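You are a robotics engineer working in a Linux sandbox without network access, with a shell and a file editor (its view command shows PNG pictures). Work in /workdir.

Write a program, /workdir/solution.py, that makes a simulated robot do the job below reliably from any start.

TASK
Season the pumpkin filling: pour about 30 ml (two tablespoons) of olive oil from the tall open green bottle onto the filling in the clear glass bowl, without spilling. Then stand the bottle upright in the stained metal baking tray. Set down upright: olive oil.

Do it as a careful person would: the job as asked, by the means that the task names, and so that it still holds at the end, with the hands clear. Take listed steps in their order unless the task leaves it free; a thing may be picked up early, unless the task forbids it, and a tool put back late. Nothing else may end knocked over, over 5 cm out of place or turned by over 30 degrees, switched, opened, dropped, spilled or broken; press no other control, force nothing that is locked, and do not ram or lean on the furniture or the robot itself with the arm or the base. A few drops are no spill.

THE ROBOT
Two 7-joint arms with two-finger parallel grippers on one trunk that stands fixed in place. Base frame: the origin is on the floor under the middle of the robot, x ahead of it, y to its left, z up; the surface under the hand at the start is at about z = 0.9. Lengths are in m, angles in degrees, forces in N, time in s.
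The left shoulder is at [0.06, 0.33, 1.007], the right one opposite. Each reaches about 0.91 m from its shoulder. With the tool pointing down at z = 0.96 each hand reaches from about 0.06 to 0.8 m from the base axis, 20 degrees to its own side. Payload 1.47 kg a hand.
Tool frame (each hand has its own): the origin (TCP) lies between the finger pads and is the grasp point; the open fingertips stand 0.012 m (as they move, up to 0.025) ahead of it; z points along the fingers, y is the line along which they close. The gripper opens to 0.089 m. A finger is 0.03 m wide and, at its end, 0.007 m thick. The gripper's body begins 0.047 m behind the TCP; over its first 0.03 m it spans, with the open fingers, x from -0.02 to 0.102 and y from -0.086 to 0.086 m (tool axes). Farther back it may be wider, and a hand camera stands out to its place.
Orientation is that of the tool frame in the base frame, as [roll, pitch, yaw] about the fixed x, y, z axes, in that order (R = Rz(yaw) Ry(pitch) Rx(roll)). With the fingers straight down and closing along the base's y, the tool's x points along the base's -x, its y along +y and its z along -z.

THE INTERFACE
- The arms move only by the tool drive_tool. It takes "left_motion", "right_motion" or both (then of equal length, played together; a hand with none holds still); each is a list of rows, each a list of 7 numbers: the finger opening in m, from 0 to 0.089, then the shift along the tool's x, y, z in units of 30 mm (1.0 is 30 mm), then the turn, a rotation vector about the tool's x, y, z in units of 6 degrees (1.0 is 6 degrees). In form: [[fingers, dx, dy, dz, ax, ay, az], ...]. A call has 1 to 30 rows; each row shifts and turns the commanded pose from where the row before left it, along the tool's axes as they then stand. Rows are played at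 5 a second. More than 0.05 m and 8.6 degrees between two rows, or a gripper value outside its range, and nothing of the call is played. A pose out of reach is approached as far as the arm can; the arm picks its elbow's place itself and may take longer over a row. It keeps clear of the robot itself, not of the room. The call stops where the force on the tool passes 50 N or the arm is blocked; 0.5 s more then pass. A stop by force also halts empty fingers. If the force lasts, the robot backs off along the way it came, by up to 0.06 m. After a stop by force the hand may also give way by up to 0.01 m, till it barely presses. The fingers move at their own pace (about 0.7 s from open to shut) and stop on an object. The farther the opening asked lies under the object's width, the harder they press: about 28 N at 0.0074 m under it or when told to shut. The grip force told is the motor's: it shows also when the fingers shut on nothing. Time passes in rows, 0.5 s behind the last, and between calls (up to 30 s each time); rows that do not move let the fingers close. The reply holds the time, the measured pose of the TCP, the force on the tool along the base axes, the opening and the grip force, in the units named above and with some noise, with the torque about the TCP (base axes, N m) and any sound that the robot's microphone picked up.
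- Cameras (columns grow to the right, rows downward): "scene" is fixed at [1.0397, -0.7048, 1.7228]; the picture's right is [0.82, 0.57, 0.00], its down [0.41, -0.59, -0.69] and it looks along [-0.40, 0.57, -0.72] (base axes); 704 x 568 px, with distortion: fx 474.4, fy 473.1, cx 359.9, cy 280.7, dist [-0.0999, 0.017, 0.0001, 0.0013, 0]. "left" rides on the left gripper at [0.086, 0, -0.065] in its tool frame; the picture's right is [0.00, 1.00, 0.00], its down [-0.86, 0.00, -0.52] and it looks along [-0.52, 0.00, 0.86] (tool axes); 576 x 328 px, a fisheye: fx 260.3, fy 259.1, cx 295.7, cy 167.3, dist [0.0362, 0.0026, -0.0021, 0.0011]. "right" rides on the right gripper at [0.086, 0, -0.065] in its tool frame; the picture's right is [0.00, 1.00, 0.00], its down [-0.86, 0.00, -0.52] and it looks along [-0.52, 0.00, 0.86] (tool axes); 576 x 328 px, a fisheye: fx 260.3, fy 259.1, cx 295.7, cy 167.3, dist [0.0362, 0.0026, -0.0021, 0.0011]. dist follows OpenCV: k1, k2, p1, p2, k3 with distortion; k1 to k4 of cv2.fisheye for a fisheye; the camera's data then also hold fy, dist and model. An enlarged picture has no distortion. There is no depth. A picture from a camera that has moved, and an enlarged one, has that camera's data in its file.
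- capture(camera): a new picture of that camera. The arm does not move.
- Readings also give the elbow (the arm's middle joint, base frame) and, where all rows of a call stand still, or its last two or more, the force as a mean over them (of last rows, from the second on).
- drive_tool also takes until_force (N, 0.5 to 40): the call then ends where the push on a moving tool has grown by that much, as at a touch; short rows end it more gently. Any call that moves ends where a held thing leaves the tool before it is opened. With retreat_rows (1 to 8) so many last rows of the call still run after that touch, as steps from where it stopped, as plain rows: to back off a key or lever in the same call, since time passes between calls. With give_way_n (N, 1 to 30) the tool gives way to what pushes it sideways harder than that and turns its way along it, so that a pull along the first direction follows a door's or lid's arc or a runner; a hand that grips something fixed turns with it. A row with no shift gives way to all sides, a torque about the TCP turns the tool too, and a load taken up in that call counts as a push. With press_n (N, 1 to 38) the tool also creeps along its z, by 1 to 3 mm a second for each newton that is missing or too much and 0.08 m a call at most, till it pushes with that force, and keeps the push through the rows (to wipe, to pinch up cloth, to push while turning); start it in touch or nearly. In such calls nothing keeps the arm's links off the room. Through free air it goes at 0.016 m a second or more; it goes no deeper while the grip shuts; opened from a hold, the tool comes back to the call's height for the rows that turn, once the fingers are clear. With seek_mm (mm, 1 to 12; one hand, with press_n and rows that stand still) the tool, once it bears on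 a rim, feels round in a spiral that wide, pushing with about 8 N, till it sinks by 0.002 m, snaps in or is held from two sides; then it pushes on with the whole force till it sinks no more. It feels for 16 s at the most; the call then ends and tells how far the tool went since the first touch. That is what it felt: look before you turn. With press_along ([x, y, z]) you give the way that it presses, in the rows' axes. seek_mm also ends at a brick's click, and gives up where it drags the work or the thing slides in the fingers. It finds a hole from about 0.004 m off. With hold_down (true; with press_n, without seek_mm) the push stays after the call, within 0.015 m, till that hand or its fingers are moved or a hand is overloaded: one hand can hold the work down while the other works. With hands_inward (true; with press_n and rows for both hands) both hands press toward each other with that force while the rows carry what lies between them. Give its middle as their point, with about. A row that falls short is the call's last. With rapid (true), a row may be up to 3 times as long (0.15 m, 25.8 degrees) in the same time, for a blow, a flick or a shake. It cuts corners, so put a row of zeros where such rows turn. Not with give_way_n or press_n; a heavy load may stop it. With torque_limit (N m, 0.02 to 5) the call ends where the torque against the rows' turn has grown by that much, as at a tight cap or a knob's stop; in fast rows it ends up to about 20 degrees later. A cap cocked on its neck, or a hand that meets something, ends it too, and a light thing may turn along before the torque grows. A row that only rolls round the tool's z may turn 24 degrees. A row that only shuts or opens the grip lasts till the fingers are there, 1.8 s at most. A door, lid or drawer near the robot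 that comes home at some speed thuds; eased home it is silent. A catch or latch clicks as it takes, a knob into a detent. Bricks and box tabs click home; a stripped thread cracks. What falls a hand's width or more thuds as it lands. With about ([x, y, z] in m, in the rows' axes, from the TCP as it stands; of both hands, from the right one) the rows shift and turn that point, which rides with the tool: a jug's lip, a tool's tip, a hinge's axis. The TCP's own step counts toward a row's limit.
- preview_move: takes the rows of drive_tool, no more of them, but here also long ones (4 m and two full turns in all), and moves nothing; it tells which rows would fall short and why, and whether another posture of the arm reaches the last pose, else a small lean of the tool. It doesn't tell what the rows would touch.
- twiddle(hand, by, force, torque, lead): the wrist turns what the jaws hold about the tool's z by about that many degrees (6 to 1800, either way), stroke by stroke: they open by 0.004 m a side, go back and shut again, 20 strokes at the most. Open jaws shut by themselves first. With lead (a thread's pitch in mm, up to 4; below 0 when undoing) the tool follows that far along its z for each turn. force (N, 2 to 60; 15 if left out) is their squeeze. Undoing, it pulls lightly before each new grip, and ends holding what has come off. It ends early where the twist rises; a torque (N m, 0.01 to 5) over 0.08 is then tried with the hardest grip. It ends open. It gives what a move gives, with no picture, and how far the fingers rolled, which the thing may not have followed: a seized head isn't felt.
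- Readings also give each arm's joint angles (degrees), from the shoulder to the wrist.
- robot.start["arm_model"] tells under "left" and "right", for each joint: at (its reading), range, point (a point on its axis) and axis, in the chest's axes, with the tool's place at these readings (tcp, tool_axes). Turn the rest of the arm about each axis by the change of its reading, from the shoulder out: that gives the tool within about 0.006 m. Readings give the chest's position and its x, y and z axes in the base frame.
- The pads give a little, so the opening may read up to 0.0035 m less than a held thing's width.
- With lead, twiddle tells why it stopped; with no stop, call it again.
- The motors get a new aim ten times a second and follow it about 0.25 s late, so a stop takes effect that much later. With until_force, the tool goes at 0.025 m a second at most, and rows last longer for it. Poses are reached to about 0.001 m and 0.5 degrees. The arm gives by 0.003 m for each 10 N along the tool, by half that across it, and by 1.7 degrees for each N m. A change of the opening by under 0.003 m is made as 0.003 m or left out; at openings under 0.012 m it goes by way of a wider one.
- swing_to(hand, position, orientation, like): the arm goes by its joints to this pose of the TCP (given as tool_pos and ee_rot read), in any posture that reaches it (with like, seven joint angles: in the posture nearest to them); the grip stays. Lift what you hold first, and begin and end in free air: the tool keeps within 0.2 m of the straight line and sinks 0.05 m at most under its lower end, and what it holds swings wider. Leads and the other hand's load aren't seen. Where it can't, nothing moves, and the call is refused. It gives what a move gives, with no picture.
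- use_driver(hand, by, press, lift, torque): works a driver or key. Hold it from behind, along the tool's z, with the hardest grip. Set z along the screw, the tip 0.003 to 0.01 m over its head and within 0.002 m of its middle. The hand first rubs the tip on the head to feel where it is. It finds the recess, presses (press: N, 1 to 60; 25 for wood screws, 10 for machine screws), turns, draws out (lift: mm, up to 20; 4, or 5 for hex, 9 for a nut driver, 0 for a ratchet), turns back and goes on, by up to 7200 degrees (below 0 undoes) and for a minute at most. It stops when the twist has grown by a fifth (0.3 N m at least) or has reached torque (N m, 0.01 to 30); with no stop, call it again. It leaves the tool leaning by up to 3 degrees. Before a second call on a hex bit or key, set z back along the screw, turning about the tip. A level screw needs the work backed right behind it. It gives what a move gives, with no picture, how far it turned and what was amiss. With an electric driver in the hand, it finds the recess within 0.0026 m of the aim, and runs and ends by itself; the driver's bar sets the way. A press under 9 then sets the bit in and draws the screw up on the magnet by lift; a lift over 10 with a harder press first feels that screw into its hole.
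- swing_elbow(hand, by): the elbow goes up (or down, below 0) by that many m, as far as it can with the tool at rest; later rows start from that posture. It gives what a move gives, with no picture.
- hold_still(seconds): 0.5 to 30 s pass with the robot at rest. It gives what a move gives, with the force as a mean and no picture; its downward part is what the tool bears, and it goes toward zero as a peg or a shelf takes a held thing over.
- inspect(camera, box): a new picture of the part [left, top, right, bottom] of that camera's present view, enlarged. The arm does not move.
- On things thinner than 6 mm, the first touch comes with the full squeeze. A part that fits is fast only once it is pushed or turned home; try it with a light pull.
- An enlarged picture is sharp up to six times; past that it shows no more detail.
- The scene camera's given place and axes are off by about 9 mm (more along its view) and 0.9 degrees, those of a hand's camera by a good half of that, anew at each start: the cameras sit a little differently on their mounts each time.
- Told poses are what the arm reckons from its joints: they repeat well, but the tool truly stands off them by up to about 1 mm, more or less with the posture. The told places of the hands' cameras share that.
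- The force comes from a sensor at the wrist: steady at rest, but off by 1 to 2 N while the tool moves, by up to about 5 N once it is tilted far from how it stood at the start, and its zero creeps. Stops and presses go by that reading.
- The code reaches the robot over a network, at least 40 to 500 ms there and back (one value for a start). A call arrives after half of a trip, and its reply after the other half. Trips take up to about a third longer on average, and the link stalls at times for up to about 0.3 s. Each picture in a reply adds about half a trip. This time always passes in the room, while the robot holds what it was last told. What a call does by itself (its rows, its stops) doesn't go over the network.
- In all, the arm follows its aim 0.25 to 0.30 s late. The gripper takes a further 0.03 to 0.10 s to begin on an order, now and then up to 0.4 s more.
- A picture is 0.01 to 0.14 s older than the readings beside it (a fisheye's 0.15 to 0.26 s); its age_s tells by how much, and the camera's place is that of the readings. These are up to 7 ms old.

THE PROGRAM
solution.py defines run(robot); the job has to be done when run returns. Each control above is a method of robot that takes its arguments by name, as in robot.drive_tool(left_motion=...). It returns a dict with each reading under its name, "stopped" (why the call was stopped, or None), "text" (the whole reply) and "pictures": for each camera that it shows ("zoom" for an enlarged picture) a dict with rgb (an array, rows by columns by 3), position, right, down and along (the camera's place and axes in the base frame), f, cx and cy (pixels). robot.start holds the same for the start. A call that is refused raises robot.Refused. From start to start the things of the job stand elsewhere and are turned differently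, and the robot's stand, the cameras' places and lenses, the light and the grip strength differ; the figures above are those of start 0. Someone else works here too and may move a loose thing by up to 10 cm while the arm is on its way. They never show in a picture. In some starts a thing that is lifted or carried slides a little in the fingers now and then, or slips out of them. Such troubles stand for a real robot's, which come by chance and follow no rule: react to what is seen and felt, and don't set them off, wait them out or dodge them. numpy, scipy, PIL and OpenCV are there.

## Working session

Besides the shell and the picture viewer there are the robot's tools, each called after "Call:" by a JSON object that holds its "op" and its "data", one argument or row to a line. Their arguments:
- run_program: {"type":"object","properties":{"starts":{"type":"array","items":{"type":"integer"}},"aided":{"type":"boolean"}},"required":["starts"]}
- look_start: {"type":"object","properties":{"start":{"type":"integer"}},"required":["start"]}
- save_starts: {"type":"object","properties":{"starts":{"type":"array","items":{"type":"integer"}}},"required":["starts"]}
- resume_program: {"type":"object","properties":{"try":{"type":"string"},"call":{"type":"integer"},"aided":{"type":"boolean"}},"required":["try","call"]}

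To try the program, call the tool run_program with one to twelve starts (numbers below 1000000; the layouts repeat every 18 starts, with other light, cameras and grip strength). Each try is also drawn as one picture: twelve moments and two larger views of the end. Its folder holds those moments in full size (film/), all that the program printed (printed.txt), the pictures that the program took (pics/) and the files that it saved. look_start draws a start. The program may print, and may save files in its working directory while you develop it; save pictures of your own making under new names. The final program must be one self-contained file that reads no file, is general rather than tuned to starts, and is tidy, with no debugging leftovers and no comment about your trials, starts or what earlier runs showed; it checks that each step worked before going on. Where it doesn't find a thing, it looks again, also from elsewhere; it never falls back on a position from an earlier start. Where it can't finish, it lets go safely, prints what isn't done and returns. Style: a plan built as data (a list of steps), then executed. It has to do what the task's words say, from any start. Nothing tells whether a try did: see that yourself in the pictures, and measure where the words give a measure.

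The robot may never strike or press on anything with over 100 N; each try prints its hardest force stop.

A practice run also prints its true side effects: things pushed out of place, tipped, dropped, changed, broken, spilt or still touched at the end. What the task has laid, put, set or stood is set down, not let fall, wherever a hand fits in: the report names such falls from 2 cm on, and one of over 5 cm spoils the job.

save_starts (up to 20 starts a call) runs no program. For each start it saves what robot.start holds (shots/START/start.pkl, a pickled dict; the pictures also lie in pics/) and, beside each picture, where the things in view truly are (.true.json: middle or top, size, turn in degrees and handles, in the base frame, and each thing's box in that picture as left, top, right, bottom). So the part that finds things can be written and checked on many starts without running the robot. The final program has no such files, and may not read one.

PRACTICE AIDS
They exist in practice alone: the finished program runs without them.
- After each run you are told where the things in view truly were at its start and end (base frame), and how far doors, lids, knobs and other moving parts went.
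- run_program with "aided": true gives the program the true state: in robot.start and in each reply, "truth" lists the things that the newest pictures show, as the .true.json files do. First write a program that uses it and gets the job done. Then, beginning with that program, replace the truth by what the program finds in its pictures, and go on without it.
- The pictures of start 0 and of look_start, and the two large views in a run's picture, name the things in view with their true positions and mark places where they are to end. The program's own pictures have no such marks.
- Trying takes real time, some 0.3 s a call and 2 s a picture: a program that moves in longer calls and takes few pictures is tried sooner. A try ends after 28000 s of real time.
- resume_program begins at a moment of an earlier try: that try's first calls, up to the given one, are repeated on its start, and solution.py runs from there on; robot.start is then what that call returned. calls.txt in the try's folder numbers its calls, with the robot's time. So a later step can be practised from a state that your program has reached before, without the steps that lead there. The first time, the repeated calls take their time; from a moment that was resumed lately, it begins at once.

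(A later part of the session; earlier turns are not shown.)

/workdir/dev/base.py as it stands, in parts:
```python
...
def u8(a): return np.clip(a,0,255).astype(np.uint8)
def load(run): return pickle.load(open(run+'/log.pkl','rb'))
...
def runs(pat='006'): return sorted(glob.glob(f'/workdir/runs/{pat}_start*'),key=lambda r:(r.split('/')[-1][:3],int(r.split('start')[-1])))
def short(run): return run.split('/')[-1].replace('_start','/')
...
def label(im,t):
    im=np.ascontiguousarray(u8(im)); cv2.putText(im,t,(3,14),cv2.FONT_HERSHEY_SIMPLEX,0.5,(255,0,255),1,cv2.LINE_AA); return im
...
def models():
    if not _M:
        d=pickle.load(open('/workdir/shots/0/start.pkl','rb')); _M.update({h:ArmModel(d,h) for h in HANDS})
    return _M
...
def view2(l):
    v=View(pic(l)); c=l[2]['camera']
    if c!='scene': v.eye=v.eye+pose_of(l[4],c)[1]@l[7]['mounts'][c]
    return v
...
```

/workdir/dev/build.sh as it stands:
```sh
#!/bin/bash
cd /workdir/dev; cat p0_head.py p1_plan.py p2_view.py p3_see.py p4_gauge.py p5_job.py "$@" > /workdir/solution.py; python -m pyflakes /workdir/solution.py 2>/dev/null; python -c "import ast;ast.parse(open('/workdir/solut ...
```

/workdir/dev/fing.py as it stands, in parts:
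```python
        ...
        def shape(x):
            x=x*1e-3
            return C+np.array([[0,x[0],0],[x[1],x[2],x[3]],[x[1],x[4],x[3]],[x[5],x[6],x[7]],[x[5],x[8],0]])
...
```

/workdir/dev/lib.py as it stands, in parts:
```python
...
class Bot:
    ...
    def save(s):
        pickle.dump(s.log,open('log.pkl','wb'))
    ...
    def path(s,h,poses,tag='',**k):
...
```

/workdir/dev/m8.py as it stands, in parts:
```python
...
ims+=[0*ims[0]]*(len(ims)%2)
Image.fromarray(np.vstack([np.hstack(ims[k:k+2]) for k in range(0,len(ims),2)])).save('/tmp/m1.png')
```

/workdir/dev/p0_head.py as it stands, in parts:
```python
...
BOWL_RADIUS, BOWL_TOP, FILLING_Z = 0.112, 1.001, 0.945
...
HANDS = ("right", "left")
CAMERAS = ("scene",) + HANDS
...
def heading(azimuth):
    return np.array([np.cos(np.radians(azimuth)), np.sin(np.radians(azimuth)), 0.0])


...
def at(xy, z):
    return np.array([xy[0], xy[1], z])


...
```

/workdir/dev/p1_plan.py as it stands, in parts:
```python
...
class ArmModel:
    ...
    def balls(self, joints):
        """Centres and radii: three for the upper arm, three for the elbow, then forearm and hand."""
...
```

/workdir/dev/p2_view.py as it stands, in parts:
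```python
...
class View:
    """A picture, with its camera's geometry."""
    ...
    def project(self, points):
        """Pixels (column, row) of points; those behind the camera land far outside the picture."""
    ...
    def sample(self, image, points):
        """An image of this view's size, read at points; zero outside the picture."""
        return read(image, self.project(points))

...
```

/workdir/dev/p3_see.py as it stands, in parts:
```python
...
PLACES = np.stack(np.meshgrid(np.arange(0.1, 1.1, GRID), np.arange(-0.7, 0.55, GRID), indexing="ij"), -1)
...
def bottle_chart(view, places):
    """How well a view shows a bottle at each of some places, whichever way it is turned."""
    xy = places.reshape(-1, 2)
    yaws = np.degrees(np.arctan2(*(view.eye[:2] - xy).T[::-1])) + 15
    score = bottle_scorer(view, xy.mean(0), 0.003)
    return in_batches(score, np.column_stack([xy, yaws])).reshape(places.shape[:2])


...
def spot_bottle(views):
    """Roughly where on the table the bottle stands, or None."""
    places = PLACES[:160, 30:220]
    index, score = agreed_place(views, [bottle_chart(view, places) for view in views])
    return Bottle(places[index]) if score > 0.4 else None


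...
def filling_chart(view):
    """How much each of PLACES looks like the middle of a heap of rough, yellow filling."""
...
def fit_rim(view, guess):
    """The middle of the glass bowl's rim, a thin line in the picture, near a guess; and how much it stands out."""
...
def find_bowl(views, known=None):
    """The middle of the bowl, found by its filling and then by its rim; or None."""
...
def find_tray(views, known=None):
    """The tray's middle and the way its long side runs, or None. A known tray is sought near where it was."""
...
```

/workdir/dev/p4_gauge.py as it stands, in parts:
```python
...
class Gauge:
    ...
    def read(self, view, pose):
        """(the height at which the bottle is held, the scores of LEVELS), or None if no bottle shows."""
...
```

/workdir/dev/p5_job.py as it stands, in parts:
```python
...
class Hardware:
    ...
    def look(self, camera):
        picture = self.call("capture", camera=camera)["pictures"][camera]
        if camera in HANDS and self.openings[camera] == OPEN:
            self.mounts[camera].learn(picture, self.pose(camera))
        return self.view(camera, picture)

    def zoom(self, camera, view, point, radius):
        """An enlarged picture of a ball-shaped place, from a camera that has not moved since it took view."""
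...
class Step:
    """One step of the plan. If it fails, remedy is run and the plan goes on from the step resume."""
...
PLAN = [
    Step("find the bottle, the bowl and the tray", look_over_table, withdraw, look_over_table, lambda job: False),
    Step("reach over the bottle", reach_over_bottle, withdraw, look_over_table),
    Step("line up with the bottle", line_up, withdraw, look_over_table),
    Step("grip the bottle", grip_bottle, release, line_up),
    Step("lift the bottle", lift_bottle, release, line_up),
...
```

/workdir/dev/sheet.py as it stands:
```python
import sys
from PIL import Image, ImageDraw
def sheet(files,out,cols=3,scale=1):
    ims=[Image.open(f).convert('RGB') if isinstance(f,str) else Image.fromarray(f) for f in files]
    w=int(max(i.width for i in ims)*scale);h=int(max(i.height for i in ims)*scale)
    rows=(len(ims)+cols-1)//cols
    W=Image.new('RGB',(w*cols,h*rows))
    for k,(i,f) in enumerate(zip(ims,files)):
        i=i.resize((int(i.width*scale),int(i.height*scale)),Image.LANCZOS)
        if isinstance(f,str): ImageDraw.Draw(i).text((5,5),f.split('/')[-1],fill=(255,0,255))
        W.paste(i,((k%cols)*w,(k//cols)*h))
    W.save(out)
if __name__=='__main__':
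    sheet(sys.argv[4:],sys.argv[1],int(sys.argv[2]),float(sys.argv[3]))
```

```bash
cd /workdir/dev; cat > m10.py <<'E'
exec(open('base.py').read())
from multiprocessing import Pool
B=[l for l in load('/workdir/runs/017_start135') if l[0]=='capture' and l[2]['camera']=='scene'][0]
_ap=agreed_place; SC=[]
def agreed_place(v,c):
    r=_ap(v,c); SC.append(r[1]); return r
def work(run):
    if not os.path.exists(run+'/log.pkl'): return ''
    L=load(run); out=short(run)
    ls=[l for l in L if l[0]=='capture' and l[1] and l[1][0]=='look_over_table'][:3]
    T=ls[-1][5]; vs=[view2(l) for l in ls]; vs[0].rgb=view2(B).rgb
    e=lambda a,b:'None' if a is None else '%.0f'%(1000*np.linalg.norm(a-np.array(b)[:2]))
    SC.clear(); b=spot_bottle(vs); out+=f" bottle {e(b and b.xy,T['olive oil bottle']['centre'])} ({SC[0]:.2f})"
    SC.clear(); b=find_bowl(vs); out+=f" bowl {e(b,T['glass mixing bowl']['centre'])} ({SC[0]:.2f})"
    SC.clear(); b=find_tray(vs); out+=f" tray {e(b and b[0],T['baking tray']['top'])} ({max(SC):.2f})"
    # the bowl at the pouring station
    k=[i for i,l in enumerate(L) if l[0]=='capture' and l[1] and l[1][0]=='carry_to_bowl' and l[2]['camera']=='scene'][-1]
    vs=[view2(L[j]) for j in (k-1,k,k+1)]; a=find_bowl(vs,L[k][7]['bowl']); vs[1].rgb=view2(B).rgb
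    out+=f" | station {e(a,T['glass mixing bowl']['centre'])} blocked {e(find_bowl(vs,L[k][7]['bowl']),T['glass mixing bowl']['centre'])}"
    return out
with Pool(2) as P:
    for o in P.imap(work,runs('01[0167]')): print(o)
E
time python m10.py
```

```text
010/52 bottle 7 (0.51) bowl 12 (0.43) tray 19 (0.33) | station 9 blocked 5
010/53 bottle 5 (0.45) bowl 7 (0.41) tray 21 (0.30) | station 7 blocked 9
010/54 bottle 1 (0.49) bowl None (0.38) tray 25 (0.31) | station 19 blocked None
010/55 bottle 9 (0.46) bowl 11 (0.43) tray 8 (0.30) | station 5 blocked 4
010/56 bottle 4 (0.55) bowl 20 (0.42) tray 9 (0.35) | station 16 blocked 16
010/57 bottle 11 (0.48) bowl 12 (0.41) tray 28 (0.27) | station 29 blocked None
010/59 bottle 11 (0.47) bowl 12 (0.41) tray 15 (0.31) | station 4 blocked 8
010/60 bottle 8 (0.49) bowl 14 (0.43) tray 24 (0.37) | station 6 blocked None
010/61 bottle None (0.37) bowl 13 (0.45) tray 6 (0.35) | station 17 blocked 17
010/62 bottle 11 (0.47) bowl 41 (0.46) tray 16 (0.30) | station 20 blocked None
010/63 bottle 9 (0.42) bowl 16 (0.44) tray 10 (0.31) | station 11 blocked 11
010/64 bottle 1 (0.51) bowl 4 (0.40) tray 17 (0.33) | station 6 blocked 3
011/100 bottle 1 (0.54) bowl 7 (0.41) tray 25 (0.30) | station 5 blocked 1
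011/101 bottle 6 (0.48) bowl 10 (0.44) tray 16 (0.34) | station 8 blocked 6
011/102 bottle 6 (0.45) bowl None (0.40) tray 21 (0.29) | station 5 blocked 4
011/103 bottle 7 (0.48) bowl 10 (0.43) tray 15 (0.33) | station 9 blocked 6
011/104 bottle 8 (0.46) bowl None (0.43) tray 16 (0.27) | station 5 blocked 8
011/105 bottle 2 (0.54) bowl 4 (0.50) tray 9 (0.34) | station 5 blocked 6
011/106 bottle 5 (0.54) bowl None (0.42) tray 17 (0.34) | station 4 blocked 4
011/107 bottle 10 (0.47) bowl 7 (0.41) tray 20 (0.31) | station 1 blocked 2
011/108 bottle 1 (0.49) bowl 6 (0.41) tray 17 (0.32) | station 8 blocked 10
011/109 bottle 13 (0.47) bowl 13 (0.47) tray 8 (0.30) | station 3 blocked 2
011/110 bottle 6 (0.54) bowl None (0.43) tray 25 (0.26) | station 9 blocked 9
011/111 bottle 5 (0.52) bowl 8 (0.42) tray 19 (0.35) | station 25 blocked None
016/144 bottle 1 (0.49) bowl 5 (0.40) tray 14 (0.33) | station 8 blocked 9
016/145 bottle 8 (0.50) bowl 12 (0.48) tray 7 (0.30) | station 4 blocked 6
016/147 bottle 6 (0.51) bowl None (0.41) tray 21 (0.30) | station 7 blocked 11
016/148 bottle 5 (0.55) bowl 10 (0.42) tray 15 (0.31) | station 5 blocked 5
016/150 bottle 6 (0.45) bowl 3 (0.38) tray 14 (0.33) | station 3 blocked 6
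016/151 bottle 5 (0.51) bowl 2 (0.52) tray 19 (0.36) | station 2 blocked 5
016/152 bottle 4 (0.48) bowl 13 (0.44) tray 4 (0.33) | station 7 blocked 6
016/154 bottle 7 (0.51) bowl 13 (0.37) tray 13 (0.32) | station 3 blocked 3
016/157 bottle 4 (0.48) bowl 1 (0.42) tray 22 (0.28) | station 4 blocked 4
016/161 bottle 10 (0.44) bowl 19 (0.43) tray 6 (0.32) | station 3 blocked 4
016/303 bottle 8 (0.54) bowl 6 (0.50) tray 33 (0.33) | station 5 blocked 5
016/333 bottle None (0.40) bowl 74 (0.41) tray 20 (0.31) | station 38 blocked None
017/135 bottle 9 (0.42) bowl None (0.39) tray 21 (0.27) | station 1 blocked 1
017/161 bottle 10 (0.45) bowl 17 (0.42) tray 6 (0.32) | station 2 blocked 4
017/303 bottle 8 (0.55) bowl 6 (0.50) tray 31 (0.34) | station 4 blocked 4
017/333 bottle None (0.40) bowl 74 (0.41) tray 20 (0.31) | station 36 blocked 4
real	1m23.725s
user	2m26.517s
sys	0m2.413s
```

```bash
cd /workdir/dev; cat > m11.py <<'E'
exec(open('base.py').read())
F={}
for f in glob.glob('/workdir/runs/*/pics/000_scene.png')+glob.glob('/workdir/shots/*/pics/000_scene.png'):
    n=int(f.split('/')[-3].split('start')[-1]); F[n]=f
print(len(F)); R=[]
for n,f in F.items():
    j=json.load(open(f.replace('.png','.json'))); j['rgb']=np.array(Image.open(f).convert('RGB')); v=View(j)
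    c=v.sample(v.rgb,np.dstack([PLACES,np.full(PLACES.shape[:2],0.9)]))[20:150,40:200]
    lg=np.log(c+8); wood=((lg[...,0]-lg[...,2])>0.2).mean()
    g=lg[...,1]; det=(np.abs(g-cv2.GaussianBlur(g,(0,0),2))>0.05).mean()
    R.append((wood,det,n,v))
R.sort(key=lambda r:r[1])
print([(r[2],round(r[0],2),round(r[1],2)) for r in R[:16]])
for r in R[:4]: print(r[2],r[3].eye)
E=np.array([r[3].eye for r in R]); print(np.round(E.mean(0),2),np.round(E.std(0),2))
ims=[label(cv2.resize(u8(r[3].rgb),(300,240)),str(r[2])) for r in R[:10]+sorted(R,key=lambda r:r[0])[:10]]
Image.fromarray(np.vstack([np.hstack(ims[k:k+5]) for k in range(0,20,5)])).save('/tmp/m1.png')
E
python m11.py
```

```text
120
[(11, np.float64(0.76), np.float64(0.22)), (29, np.float64(0.8), np.float64(0.24)), (1, np.float64(0.57), np.float64(0.25)), (333, np.float64(0.61), np.float64(0.25)), (41, np.float64(0.77), np.float64(0.25)), (303, np.float64(0.6), np.float64(0.26)), (56, np.float64(0.81), np.float64(0.26)), (101, np.float64(0.71), np.float64(0.26)), (209, np.float64(0.83), np.float64(0.26)), (208, np.float64(0.36), np.float64(0.26)), (45, np.float64(0.53), np.float64(0.26)), (204, np.float64(0.83), np.float64(0.27)), (33, np.float64(0.59), np.float64(0.27)), (63, np.float64(0.51), np.float64(0.27)), (60, np.float64(0.79), np.float64(0.27)), (34, np.float64(0.35), np.float64(0.27))]
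11 [0.8068 1.0097 1.804 ]
29 [0.7663 0.572  1.8001]
1 [ 1.1045 -0.3667  1.8859]
333 [0.1027 1.3739 1.6579]
[ 0.57 -0.04  1.75] [0.45 0.78 0.21]
```

View /tmp/m1.png

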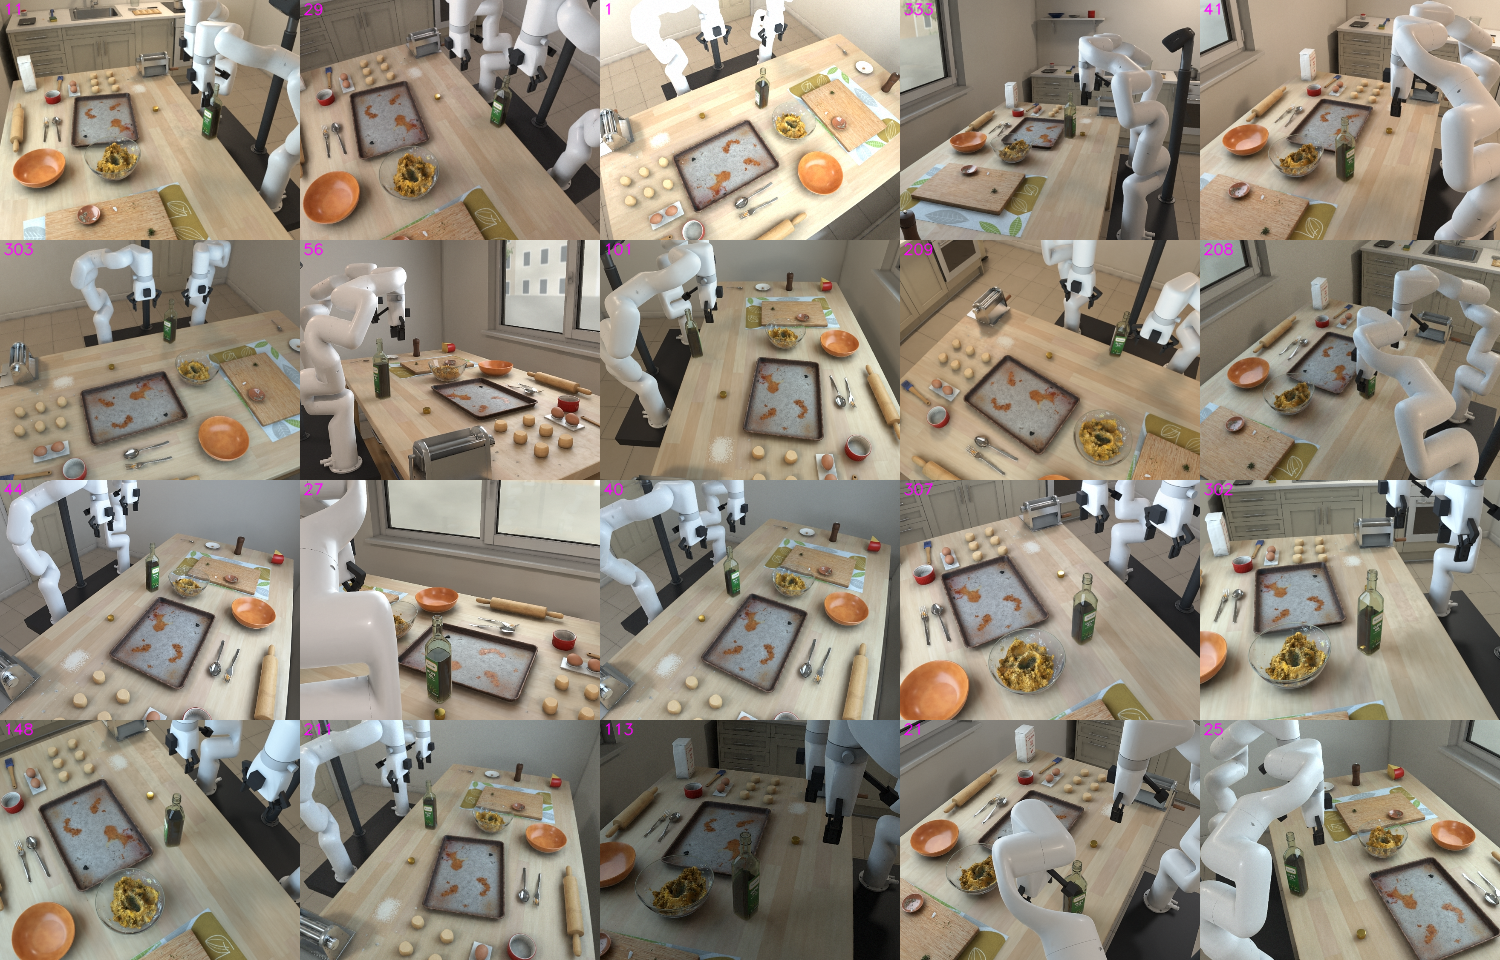

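```bash
cd /workdir/dev; cat > m12.py <<'E'
exec(open('base.py').read())
M=models()
for run in runs('01[012467]'):
    if not os.path.exists(run+'/log.pkl'): continue
    L=load(run); ls=[l for l in L if l[0]=='capture' and l[2]['camera']=='scene']; eye=view2(ls[0]).eye
    gaps=[]
    for l in L:
        g=[]
        for h in HANDS:
            c,r=M[h].balls(np.radians(l[4][h+'_joint angles'])); g.append((np.linalg.norm(c-eye,axis=1)-r).min())
        gaps.append(g)
    gaps=np.array(gaps)
    if gaps.min()<0.15: print(short(run),np.round(eye,2),gaps.min(0).round(2),gaps[3].round(2),L[3][4]['left_elbow'],L[3][4]['right_elbow'])
E=[]
for f in glob.glob('/workdir/runs/*/pics/000_scene.json')+glob.glob('/workdir/shots/*/pics/000_scene.json'):
    E.append((int(f.split('/')[-3].split('start')[-1]),*np.round(json.load(open(f))['position'],2)))
E=sorted(set(E)); print(len(E),[tuple(float(x) for x in e) for e in E if e[1]<0.5 and abs(e[2])<0.8 and e[3]<1.75])
E
python m12.py
```

```text
014/135 [0.07 0.63 1.3 ] [0.77 0.02] [0.88 0.02] [-0.144, 0.322, 1.223] [-0.1879, -0.391, 1.1609]
017/135 [0.07 0.63 1.3 ] [0.67 0.02] [0.88 0.02] [-0.144, 0.321, 1.223] [-0.1879, -0.391, 1.1599]
120 [(3.0, 0.3, 0.79, 1.28), (10.0, 0.09, 0.7, 1.32), (23.0, 0.32, 0.67, 1.57), (27.0, -0.13, -0.67, 1.59), (28.0, 0.17, 0.73, 1.33), (46.0, 0.17, 0.63, 1.58), (57.0, 0.11, 0.57, 1.69), (100.0, 0.28, 0.79, 1.26), (113.0, 0.34, 0.65, 1.62), (117.0, -0.03, -0.7, 1.67), (135.0, 0.07, 0.63, 1.3), (154.0, 0.12, 0.6, 1.59), (201.0, 0.16, 0.7, 1.48), (207.0, 0.15, 0.68, 1.28), (309.0, 0.18, 0.76, 1.31)]
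```

```bash
cd /workdir/dev; cat > m13.py <<'E'
exec(open('base.py').read())
ims=[]
for r in ('010_start54','010_start57','010_start60','010_start62','011_start111','016_start333'):
    L=load('/workdir/runs/'+r)
    k=[i for i,l in enumerate(L) if l[0]=='capture' and l[1] and l[1][0]=='carry_to_bowl' and l[2]['camera']=='scene'][-1]
    c=np.array(L[k][5]['glass mixing bowl']['centre'])[:2]; row=[]
    for j in (k-1,k+1):
        v=view2(L[j]); im=u8(v.rgb).copy(); p,cl=fit_rim(v,c); ch=filling_chart(v)
        print(r,L[j][2]['camera'],np.round(1000*(p-c)),round(cl,2),'heap',ch[np.linalg.norm(PLACES-c,axis=2)<0.02].max().round(2),ch.max().round(2))
        for q in v.project([at(c,BOWL_TOP)+BOWL_RADIUS*heading(a) for a in range(0,360,30)]): cv2.circle(im,tuple(int(x) for x in q),1,(255,0,0),-1)
        row.append(label(cv2.resize(im,None,fx=0.7,fy=0.7),r))
    ims.append(np.hstack(row))
Image.fromarray(np.vstack([np.hstack(ims[k:k+2]) for k in range(0,6,2)])).save('/tmp/m1.png')
E
python m13.py
```

```text
010_start54 right [-50. -50.] 0.0 heap 0.0 0.23
010_start54 left [  8. -16.] 0.01 heap 0.6 0.6Traceback (most recent call last):
  File "/workdir/dev/m13.py", line 12, in <module>
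    ims.append(np.hstack(row))
               ~~~~~~~~~^^^^^
    return _nx.concatenate(arrs, 1, dtype=dtype, casting=casting)
           ~~~~~~~~~~~~~~~^^^^^^^^^^^^^^^^^^^^^^^^^^^^^^^^^^^^^^^
ValueError: all the input array dimensions except for the concatenation axis must match exactly, but along dimension 0, the array at index 0 has size 403 and the array at index 1 has size 230
```

View /tmp/m1.png

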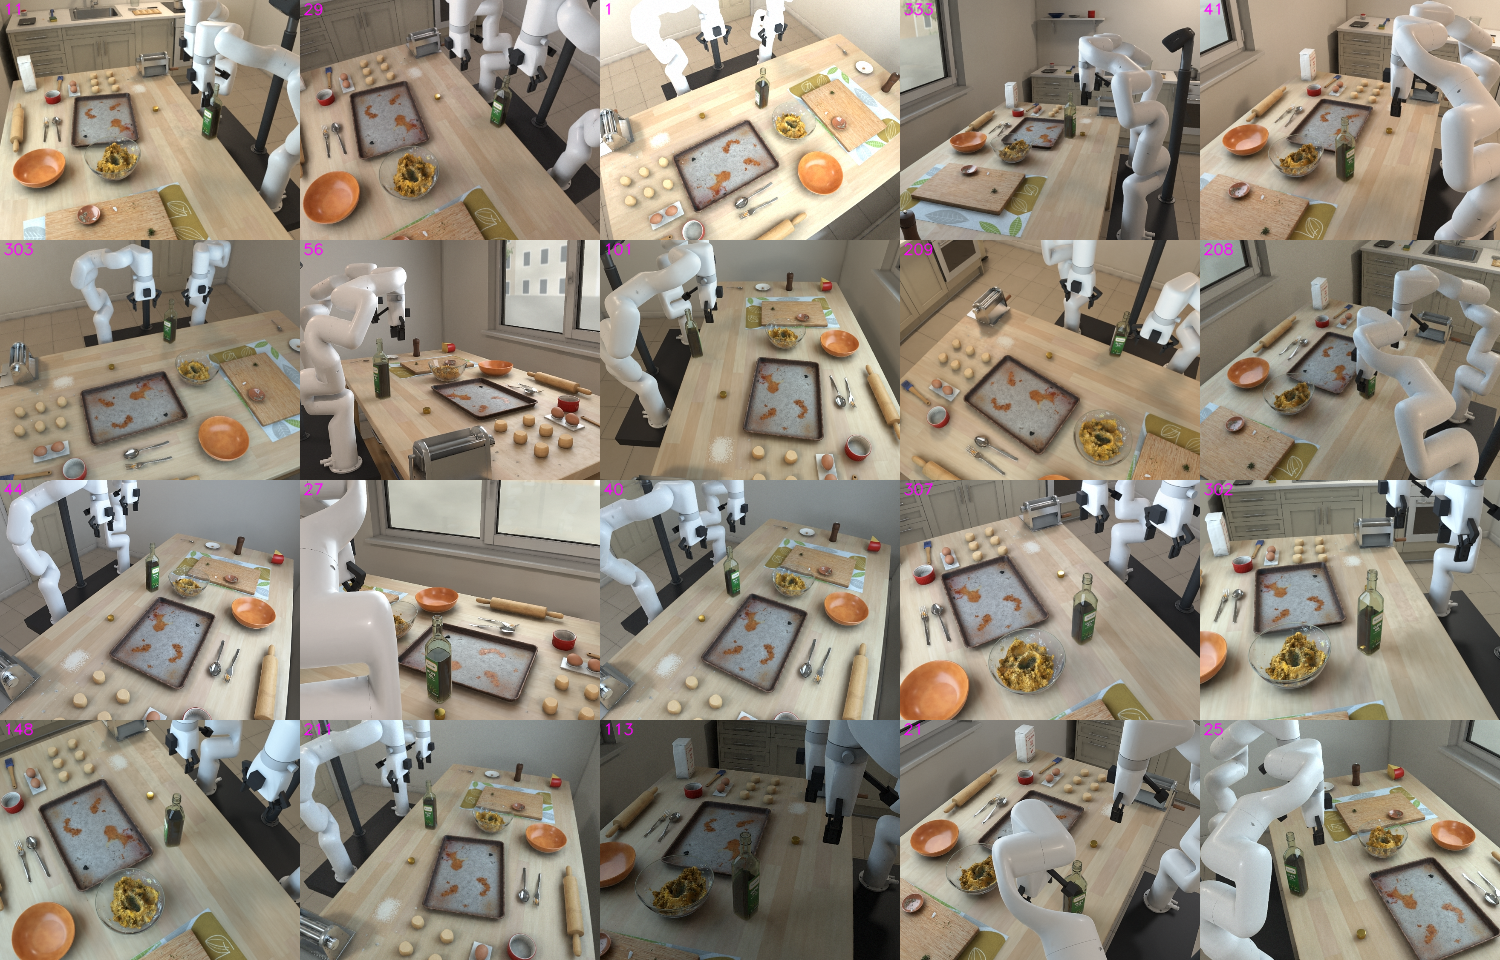

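```bash
cd /workdir/dev; python - <<'E'
s=open('m13.py').read()
s=s.replace("for j in (k-1,k+1):","for j in ([i for i in range(k) if L[i][0]=='capture' and L[i][2]['camera']==L[k][6]][-1],k+1):")
open('m13.py','w').write(s)
E
rm /tmp/m1.png; python m13.py
```

```text
010_start54 right [4. 6.] 0.23 heap 0.02 0.14
010_start54 left [  8. -16.] 0.01 heap 0.6 0.6
010_start57 left [-2.  6.] 0.07 heap 0.03 0.11
010_start57 right [-12. -16.] 0.01 heap 0.54 0.54
010_start60 left [-2.  2.] 0.27 heap 0.07 0.15
010_start60 right [ -4. -16.] 0.02 heap 0.57 0.57
010_start62 right [ 2. -6.] 0.27 heap 0.01 0.19
010_start62 left [12. -8.] 0.04 heap 0.78 0.81
011_start111 left [-2. -8.] 0.09 heap 0.06 0.14
011_start111 right [-10. -10.] 0.04 heap 0.61 0.61
016_start333 left [-4. -2.] 0.09 heap 0.0 0.11
016_start333 right [  8. -50.] 0.03 heap 0.55 0.55
```

View /tmp/m1.png

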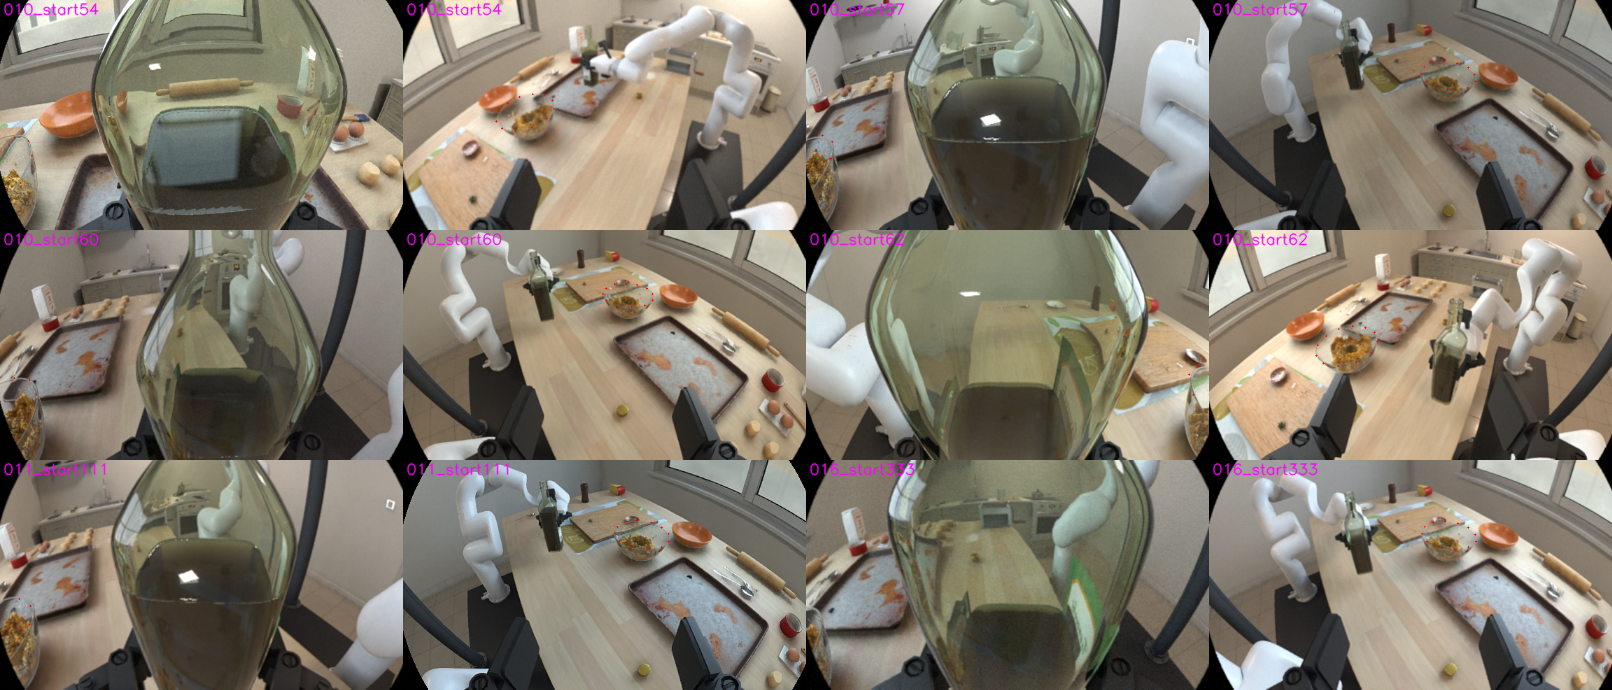

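```bash
cd /workdir/dev; cat > mode_bowl.py <<'E'
# practice only: just look, with enlarged pictures of the bowl
def extra(job):
    for c in CAMERAS:
        v=job.arms.look(c); job.arms.zoom(c,v,at(job.bowl,BOWL_TOP-0.02),0.22)
PLAN[1:]=[Step('extra',extra,withdraw,extra)]
E
./build.sh aid2.py mode_bowl.py
```

```text
1385 /workdir/solution.py
```

Call:
{"op": "run_program", "data": {
  "starts": [333,111,57,207,309,10,28,100,62,113,201,104],
  "aided": true
}}

```text
start 333: the program ran to its end; ended at 23 s after 14 calls; force stops 0; side effects: none; picture: runs/018_start333/film.png
truly, at the start (base frame, m): olive oil bottle middle [0.472, -0.309, 1.044], turned -104.0 degrees; glass mixing bowl middle [0.703, 0.052, 0.951], turned -90.0 degrees; baking tray top [0.689, -0.31, 0.902], turned -89.0 degrees; lid middle [0.4, -0.35, 0.91], turned -90.0 degrees
truly, at the end (base frame, m): olive oil bottle middle [0.472, -0.309, 1.044], turned -104.0 degrees; glass mixing bowl middle [0.703, 0.052, 0.951], turned -90.0 degrees; baking tray top [0.689, -0.31, 0.902], turned -89.0 degrees; lid middle [0.4, -0.35, 0.91], turned -90.0 degrees
Done: about 0 ml poured, and the bottle stands in the tray.
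t 14.4 None

start 111: the program ran to its end; ended at 23 s after 14 calls; force stops 0; side effects: none; picture: runs/018_start111/film.png
truly, at the start (base frame, m): olive oil bottle middle [0.325, -0.011, 1.044], turned -122.0 degrees; glass mixing bowl middle [0.703, 0.052, 0.951], turned -90.0 degrees; baking tray top [0.689, -0.31, 0.902], turned -89.0 degrees; lid middle [0.4, -0.35, 0.91], turned -90.0 degrees
truly, at the end (base frame, m): olive oil bottle middle [0.325, -0.011, 1.044], turned -122.0 degrees; glass mixing bowl middle [0.703, 0.052, 0.951], turned -90.0 degrees; baking tray top [0.689, -0.31, 0.902], turned -89.0 degrees; lid middle [0.4, -0.35, 0.91], turned -90.0 degrees
Done: about 0 ml poured, and the bottle stands in the tray.
t 14.3 None

start 57: the program ran to its end; ended at 23 s after 14 calls; force stops 0; side effects: none; picture: runs/018_start57/film.png
truly, at the start (base frame, m): olive oil bottle middle [0.325, -0.011, 1.044], turned -122.0 degrees; glass mixing bowl middle [0.703, 0.052, 0.951], turned -90.0 degrees; baking tray top [0.689, -0.31, 0.902], turned -89.0 degrees; lid middle [0.4, -0.35, 0.91], turned -90.0 degrees
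truly, at the end (base frame, m): olive oil bottle middle [0.325, -0.011, 1.044], turned -122.0 degrees; glass mixing bowl middle [0.703, 0.052, 0.951], turned -90.0 degrees; baking tray top [0.689, -0.31, 0.902], turned -89.0 degrees; lid middle [0.4, -0.35, 0.91], turned -90.0 degrees
Done: about 0 ml poured, and the bottle stands in the tray.
t 14.4 None

start 207: the program ran to its end; ended at 23 s after 14 calls; force stops 0; side effects: none; picture: runs/018_start207/film.png
truly, at the start (base frame, m): olive oil bottle middle [0.472, -0.309, 1.044], turned -104.0 degrees; glass mixing bowl middle [0.702, 0.052, 0.951], turned -90.0 degrees; baking tray top [0.689, -0.31, 0.902], turned -89.0 degrees; lid middle [0.4, -0.35, 0.91], turned -90.0 degrees; pumpkin filling middle [0.698, 0.051, 0.932]
truly, at the end (base frame, m): olive oil bottle middle [0.472, -0.309, 1.044], turned -104.0 degrees; glass mixing bowl middle [0.702, 0.052, 0.951], turned -90.0 degrees; baking tray top [0.689, -0.31, 0.902], turned -89.0 degrees; lid middle [0.4, -0.35, 0.91], turned -90.0 degrees
Done: about 0 ml poured, and the bottle stands in the tray.
t 14.7 None

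start 309: the program ran to its end; ended at 25 s after 15 calls; force stops 0; side effects: none; picture: runs/018_start309/film.png
truly, at the start (base frame, m): olive oil bottle middle [0.325, -0.011, 1.044], turned -121.0 degrees; glass mixing bowl middle [0.702, 0.052, 0.951], turned -90.0 degrees; baking tray top [0.689, -0.31, 0.902], turned -89.0 degrees; pumpkin filling middle [0.698, 0.051, 0.932]; lid middle [0.4, -0.35, 0.91], turned -90.0 degrees
truly, at the end (base frame, m): olive oil bottle middle [0.325, -0.011, 1.044], turned -121.0 degrees; glass mixing bowl middle [0.702, 0.052, 0.951], turned -90.0 degrees; baking tray top [0.689, -0.31, 0.902], turned -89.0 degrees; lid middle [0.4, -0.35, 0.91], turned -90.0 degrees
Done: about 0 ml poured, and the bottle stands in the tray.
t 15.7 None

start 10: the program ran to its end; ended at 21 s after 14 calls; force stops 0; side effects: none; picture: runs/018_start10/film.png
truly, at the start (base frame, m): olive oil bottle middle [0.471, -0.116, 1.044], turned -106.0 degrees; glass mixing bowl middle [0.752, 0.102, 0.951], turned -90.0 degrees; baking tray top [0.739, -0.26, 0.902], turned -89.0 degrees; lid middle [0.45, -0.3, 0.91], turned -90.0 degrees
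truly, at the end (base frame, m): olive oil bottle middle [0.471, -0.116, 1.044], turned -106.0 degrees; glass mixing bowl middle [0.752, 0.102, 0.951], turned -90.0 degrees; baking tray top [0.739, -0.26, 0.902], turned -89.0 degrees; lid middle [0.45, -0.3, 0.91], turned -90.0 degrees
Done: about 0 ml poured, and the bottle stands in the tray.
t 14.1 None

start 28: the program ran to its end; ended at 22 s after 14 calls; force stops 0; side effects: none; picture: runs/018_start28/film.png
truly, at the start (base frame, m): olive oil bottle middle [0.471, -0.116, 1.044], turned -106.0 degrees; glass mixing bowl middle [0.753, 0.102, 0.951], turned -90.0 degrees; baking tray top [0.739, -0.26, 0.902], turned -89.0 degrees
truly, at the end (base frame, m): olive oil bottle middle [0.471, -0.116, 1.044], turned -106.0 degrees; glass mixing bowl middle [0.753, 0.102, 0.951], turned -90.0 degrees; baking tray top [0.739, -0.26, 0.902], turned -89.0 degrees; lid middle [0.45, -0.3, 0.91], turned -90.0 degrees
Done: about 0 ml poured, and the bottle stands in the tray.
t 14.5 None

start 100: the program ran to its end; ended at 24 s after 15 calls; force stops 0; side effects: none; picture: runs/018_start100/film.png
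truly, at the start (base frame, m): olive oil bottle middle [0.471, -0.116, 1.044], turned -106.0 degrees; glass mixing bowl middle [0.752, 0.102, 0.951], turned -90.0 degrees; baking tray top [0.739, -0.26, 0.902], turned -89.0 degrees; lid middle [0.45, -0.3, 0.91], turned -90.0 degrees
truly, at the end (base frame, m): olive oil bottle middle [0.471, -0.116, 1.044], turned -106.0 degrees; glass mixing bowl middle [0.752, 0.102, 0.951], turned -90.0 degrees; baking tray top [0.739, -0.26, 0.902], turned -89.0 degrees; lid middle [0.45, -0.3, 0.91], turned -90.0 degrees
Done: about 0 ml poured, and the bottle stands in the tray.
t 15.8 None

start 62: the program ran to its end; ended at 22 s after 15 calls; force stops 0; side effects: none; picture: runs/018_start62/film.png
truly, at the start (base frame, m): olive oil bottle middle [0.495, 0.026, 1.044], turned 66.0 degrees; glass mixing bowl middle [0.683, 0.105, 0.951], turned -3.0 degrees; baking tray top [0.739, -0.26, 0.902], turned -89.0 degrees; pumpkin filling middle [0.683, 0.101, 0.932]
truly, at the end (base frame, m): olive oil bottle middle [0.495, 0.026, 1.044], turned 66.0 degrees; glass mixing bowl middle [0.683, 0.105, 0.951], turned -3.0 degrees; baking tray top [0.739, -0.26, 0.902], turned -89.0 degrees; lid middle [0.45, -0.3, 0.91], turned -90.0 degrees
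Done: about 0 ml poured, and the bottle stands in the tray.
t 15.2 None

start 113: the program ran to its end; ended at 24 s after 15 calls; force stops 0; side effects: none; picture: runs/018_start113/film.png
truly, at the start (base frame, m): olive oil bottle middle [0.496, 0.082, 1.044], turned -114.0 degrees; glass mixing bowl middle [0.703, 0.102, 0.951], turned -90.0 degrees; baking tray top [0.689, -0.26, 0.902], turned -89.0 degrees; lid middle [0.4, -0.3, 0.91], turned -90.0 degrees
truly, at the end (base frame, m): olive oil bottle middle [0.496, 0.082, 1.044], turned -114.0 degrees; glass mixing bowl middle [0.703, 0.102, 0.951], turned -90.0 degrees; baking tray top [0.689, -0.26, 0.902], turned -89.0 degrees; lid middle [0.4, -0.3, 0.91], turned -90.0 degrees
Done: about 0 ml poured, and the bottle stands in the tray.
t 15.4 None

start 201: the program ran to its end; ended at 24 s after 14 calls; force stops 0; side effects: none; picture: runs/018_start201/film.png
truly, at the start (base frame, m): olive oil bottle middle [0.325, -0.011, 1.044], turned -122.0 degrees; glass mixing bowl middle [0.703, 0.052, 0.951], turned -90.0 degrees; baking tray top [0.689, -0.31, 0.902], turned -89.0 degrees; pumpkin filling middle [0.698, 0.051, 0.932]
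truly, at the end (base frame, m): olive oil bottle middle [0.325, -0.011, 1.044], turned -122.0 degrees; glass mixing bowl middle [0.703, 0.052, 0.951], turned -90.0 degrees; baking tray top [0.689, -0.31, 0.902], turned -89.0 degrees; lid middle [0.4, -0.35, 0.91], turned -90.0 degrees
Done: about 0 ml poured, and the bottle stands in the tray.
t 14.6 None

start 104: the program ran to its end; ended at 19 s after 13 calls; force stops 0; side effects: none; picture: runs/018_start104/film.png
truly, at the start (base frame, m): olive oil bottle middle [0.466, 0.033, 1.044], turned -145.0 degrees; glass mixing bowl middle [0.702, 0.102, 0.951], turned -90.0 degrees; baking tray top [0.696, -0.298, 0.902], turned 95.0 degrees; lid middle [0.4, -0.3, 0.91], turned -90.0 degrees
truly, at the end (base frame, m): olive oil bottle middle [0.466, 0.033, 1.044], turned -145.0 degrees; glass mixing bowl middle [0.702, 0.102, 0.951], turned -90.0 degrees; baking tray top [0.696, -0.298, 0.902], turned 95.0 degrees; lid middle [0.4, -0.3, 0.91], turned -90.0 degrees
Done: about 0 ml poured, and the bottle stands in the tray.
t 13.3 None
```

```bash
cd /workdir/dev; cp good_v2.py ../solution.py; cat > m14.py <<'E'
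exec(open('base.py').read())
ims=[]
def small(v,k):
    w=View.__new__(View); w.__dict__.update(v.__dict__); w.rgb=cv2.resize(v.rgb,None,fx=1/k,fy=1/k,interpolation=cv2.INTER_AREA); w.focal=v.focal/k; w.centre=(v.centre+0.5)/k-0.5; w.size=np.array(w.rgb.shape[1::-1]); return w
for run in runs('018'):
    L=load(run); ls=[l for l in L if l[1] and l[1][0]=='extra']; c=np.array(ls[-1][5]['glass mixing bowl']['centre'])[:2]; g=ls[0][7]['bowl']
    out=f'{short(run):8s} first {1000*np.linalg.norm(g-c):3.0f}'
    for a,b in zip(ls[::2],ls[1::2]):
        out+=' | '+a[2]['camera'][0]
        for v in (view2(a),view2(b),small(view2(b),2)):
            p,cl=fit_rim(v,g); out+=f' {1000*np.linalg.norm(p-c):3.0f}/{cl:.2f}'
        ch=filling_chart(view2(a)); n=np.linalg.norm(PLACES-c,axis=2); out+=f' h{ch[n<0.04].max():.2f}/{ch[n>0.13].max():.2f}'
        if len(ims)<18: ims.append(label(cv2.resize(view2(b).rgb,(260,260)),short(run)+a[2]['camera']))
    print(out,view2(b).size)
Image.fromarray(np.vstack([np.hstack(ims[k:k+6]) for k in range(0,18,6)])).save('/tmp/m1.png')
E
python m14.py
```

```text
018/10   first   9 | s  13/0.31  11/0.56  11/0.28 h0.67/0.31 | r  28/0.07  15/0.32  15/0.22 h0.53/0.31 | l   9/0.20   4/0.57   6/0.33 h0.68/0.20 [576 576]
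018/28   first   8 | s  14/0.22  18/0.36  14/0.13 h0.62/0.24 | r  40/0.01   7/0.32   5/0.25 h0.52/0.29 | l  14/0.12   8/0.52   9/0.34 h0.64/0.18 [576 576]
018/57   first  19 | s  30/0.32  26/0.43  27/0.30 h0.73/0.18 | r  10/0.04  13/0.32  12/0.24 h0.53/0.30 | l  12/0.14  10/0.45   6/0.27 h0.66/0.31 [576 576]
018/62   first  14 | s  18/0.33  18/0.42  17/0.34 h0.84/0.28 | r   8/0.01  10/0.29  10/0.17 h0.59/0.25 | l  14/0.09   8/0.44   8/0.28 h0.79/0.29 [576 576]
018/100  first   9 | s  19/0.34  17/0.43  21/0.22 h0.58/0.43 | r  24/0.01   7/0.28   5/0.25 h0.55/0.33 | l   3/0.18   1/0.53   1/0.37 h0.69/0.18 [576 576]
018/104  first   8 | s  20/0.20  19/0.32  22/0.24 h0.80/0.19 | r   8/0.06   6/0.40   7/0.27 h0.62/0.32 | l   3/0.12   1/0.47   6/0.32 h0.70/0.16 [576 576]
018/111  first   4 | s  25/0.19  24/0.32  24/0.23 h0.76/0.50 | r  13/0.03   7/0.47  10/0.33 h0.62/0.38 | l   8/0.11   8/0.54   7/0.35 h0.66/0.28 [576 576]
018/113  first   9 | s  18/0.17  17/0.26  17/0.21 h0.75/0.25 | r   9/0.01  10/0.36  14/0.26 h0.57/0.29 | l   8/0.14   5/0.55   5/0.36 h0.65/0.20 [576 576]
018/201  first   4 | s   8/0.26   7/0.31  10/0.30 h0.69/0.26 | r  54/0.01   8/0.53   7/0.29 h0.48/0.27 | l   5/0.11   2/0.53   6/0.33 h0.69/0.23 [576 576]
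018/207  first  14 | s  30/0.25  33/0.22  28/0.23 h0.59/0.30 | r  17/0.01   9/0.39  10/0.26 h0.62/0.36 | l   2/0.12   1/0.60   2/0.36 h0.69/0.24 [576 576]
018/309  first   5 | s   9/0.16  12/0.30   7/0.15 h0.60/0.25 | r   6/0.00  11/0.42  18/0.26 h0.57/0.29 | l   9/0.21   6/0.50   9/0.39 h0.72/0.31 [576 576]
018/333  first  37 | s  37/0.07  33/0.27  33/0.25 h0.60/0.51 | r  88/0.01   7/0.39  12/0.23 h0.58/0.33 | l   3/0.08   4/0.56   4/0.39 h0.63/0.33 [576 576]
```

View /tmp/m1.png

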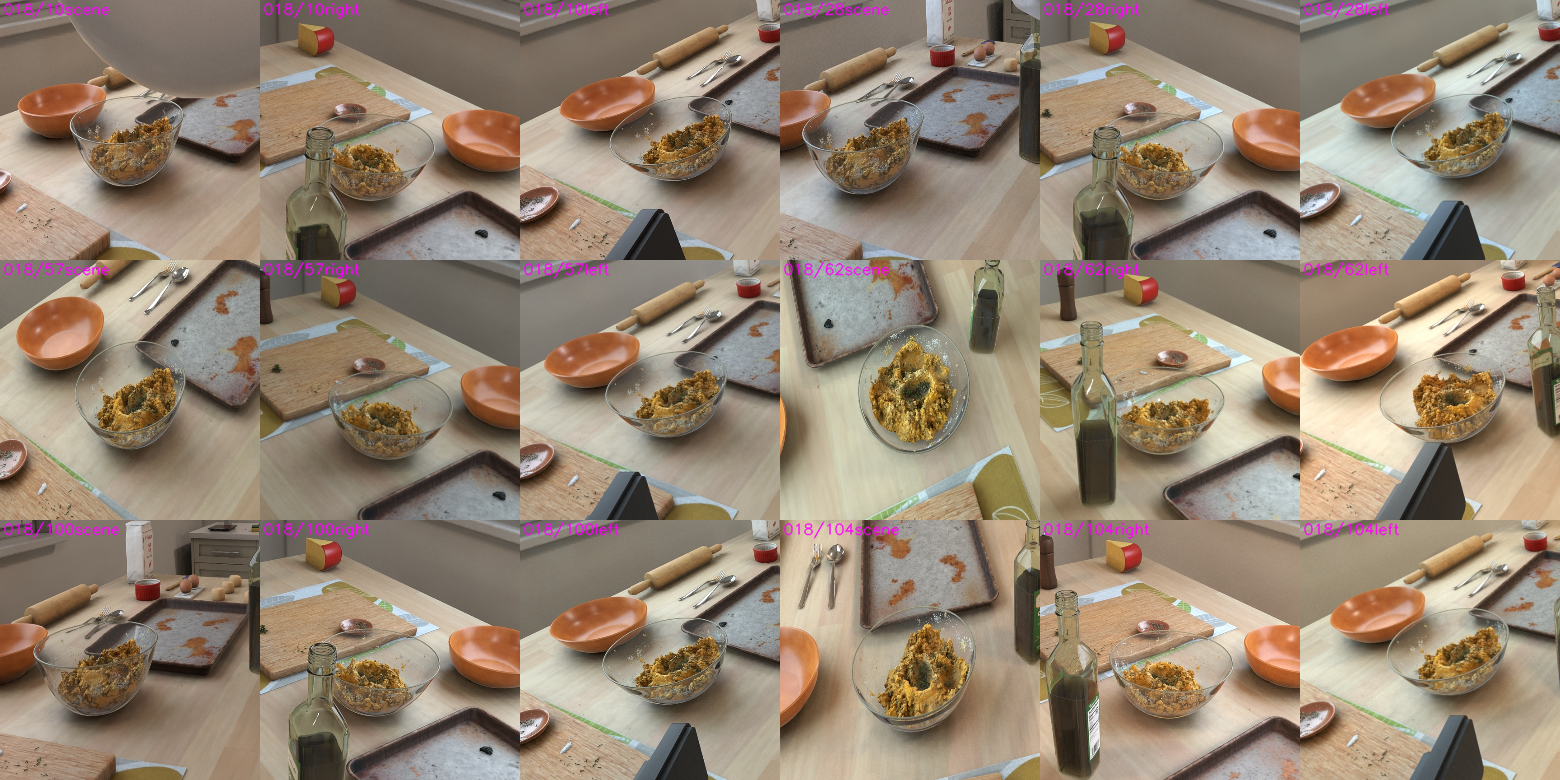

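```bash
cd /workdir/dev; cat > m15.py <<'E'
exec(open('base.py').read())
from multiprocessing import Pool
B=[l for l in load('/workdir/runs/017_start135') if l[0]=='capture' and l[2]['camera']=='scene'][0]
def false(run):
    L=load(run); ls=[l for l in L if l[1] and l[1][0]=='extra']; c=np.array(ls[-1][5]['glass mixing bowl']['centre'])[:2]; out=[]
    for l in ls[3::2]+ls[:1]:
        v=view2(l)
        for a in range(0,360,45):
            p,cl=fit_rim(v,c+0.1*heading(a)[:2]); 
            if np.linalg.norm(p-c)>0.03: out.append(cl)
    return out
def work(run):
    if not os.path.exists(run+'/log.pkl'): return None
    L=load(run); ls=[l for l in L if l[0]=='capture' and l[1] and l[1][0]=='look_over_table'][:3]
    T=ls[-1][5]; vs=[view2(l) for l in ls]; out=[]
    for blocked in (0,1):
        if blocked: vs[0].rgb=view2(B).rgb
        i,s=agreed_place(vs,[filling_chart(v) for v in vs]); out.append(1000*np.linalg.norm(PLACES[i]-T['glass mixing bowl']['centre'][:2]))
        P=PLACES[:160,30:220]; ch=[bottle_chart(v,P) for v in vs]; d=np.linalg.norm(P-T['olive oil bottle']['centre'][:2],axis=2)
        i,s=agreed_place(vs,ch); out+=[1000*d[i],s,agreed_place(vs,[c*(d>0.12) for c in ch])[1]]
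    return out
with Pool(2) as P:
    F=np.concatenate(P.map(false,runs('018'))); print('false rims',len(F),np.sort(F)[-10:].round(2))
    E=np.array([o for o in P.map(work,runs('01[01678]')) if o]); print(len(E)); np.set_printoptions(suppress=True)
    print('heap err, bottle err, score, false | blocked'); print(np.sort(E,0)[[0,1,2,len(E)//2,-3,-2,-1]].round(2))
E
time python m15.py
```

```text
false rims 284 [0.06 0.06 0.07 0.07 0.07 0.08 0.08 0.09 0.09 0.11]
52
heap err, bottle err, score, false | blocked
[[ 2.83  0.    0.42  0.3   2.83  1.    0.37  0.28]
 [ 3.16  1.    0.51  0.35  2.83  1.    0.4   0.28]
 [ 3.16  1.    0.52  0.36  2.83  1.    0.4   0.28]
 [ 9.22  6.71  0.68  0.39  8.25  7.07  0.48  0.3 ]
 [30.23 13.04  0.74  0.43 43.01 11.18  0.55  0.34]
 [34.79 13.04  0.79  0.43 43.42 12.73  0.55  0.34]
 [37.2  13.6   0.79  0.44 44.65 13.    0.55  0.35]]
real	1m45.845s
user	3m2.956s
sys	0m2.243s
```

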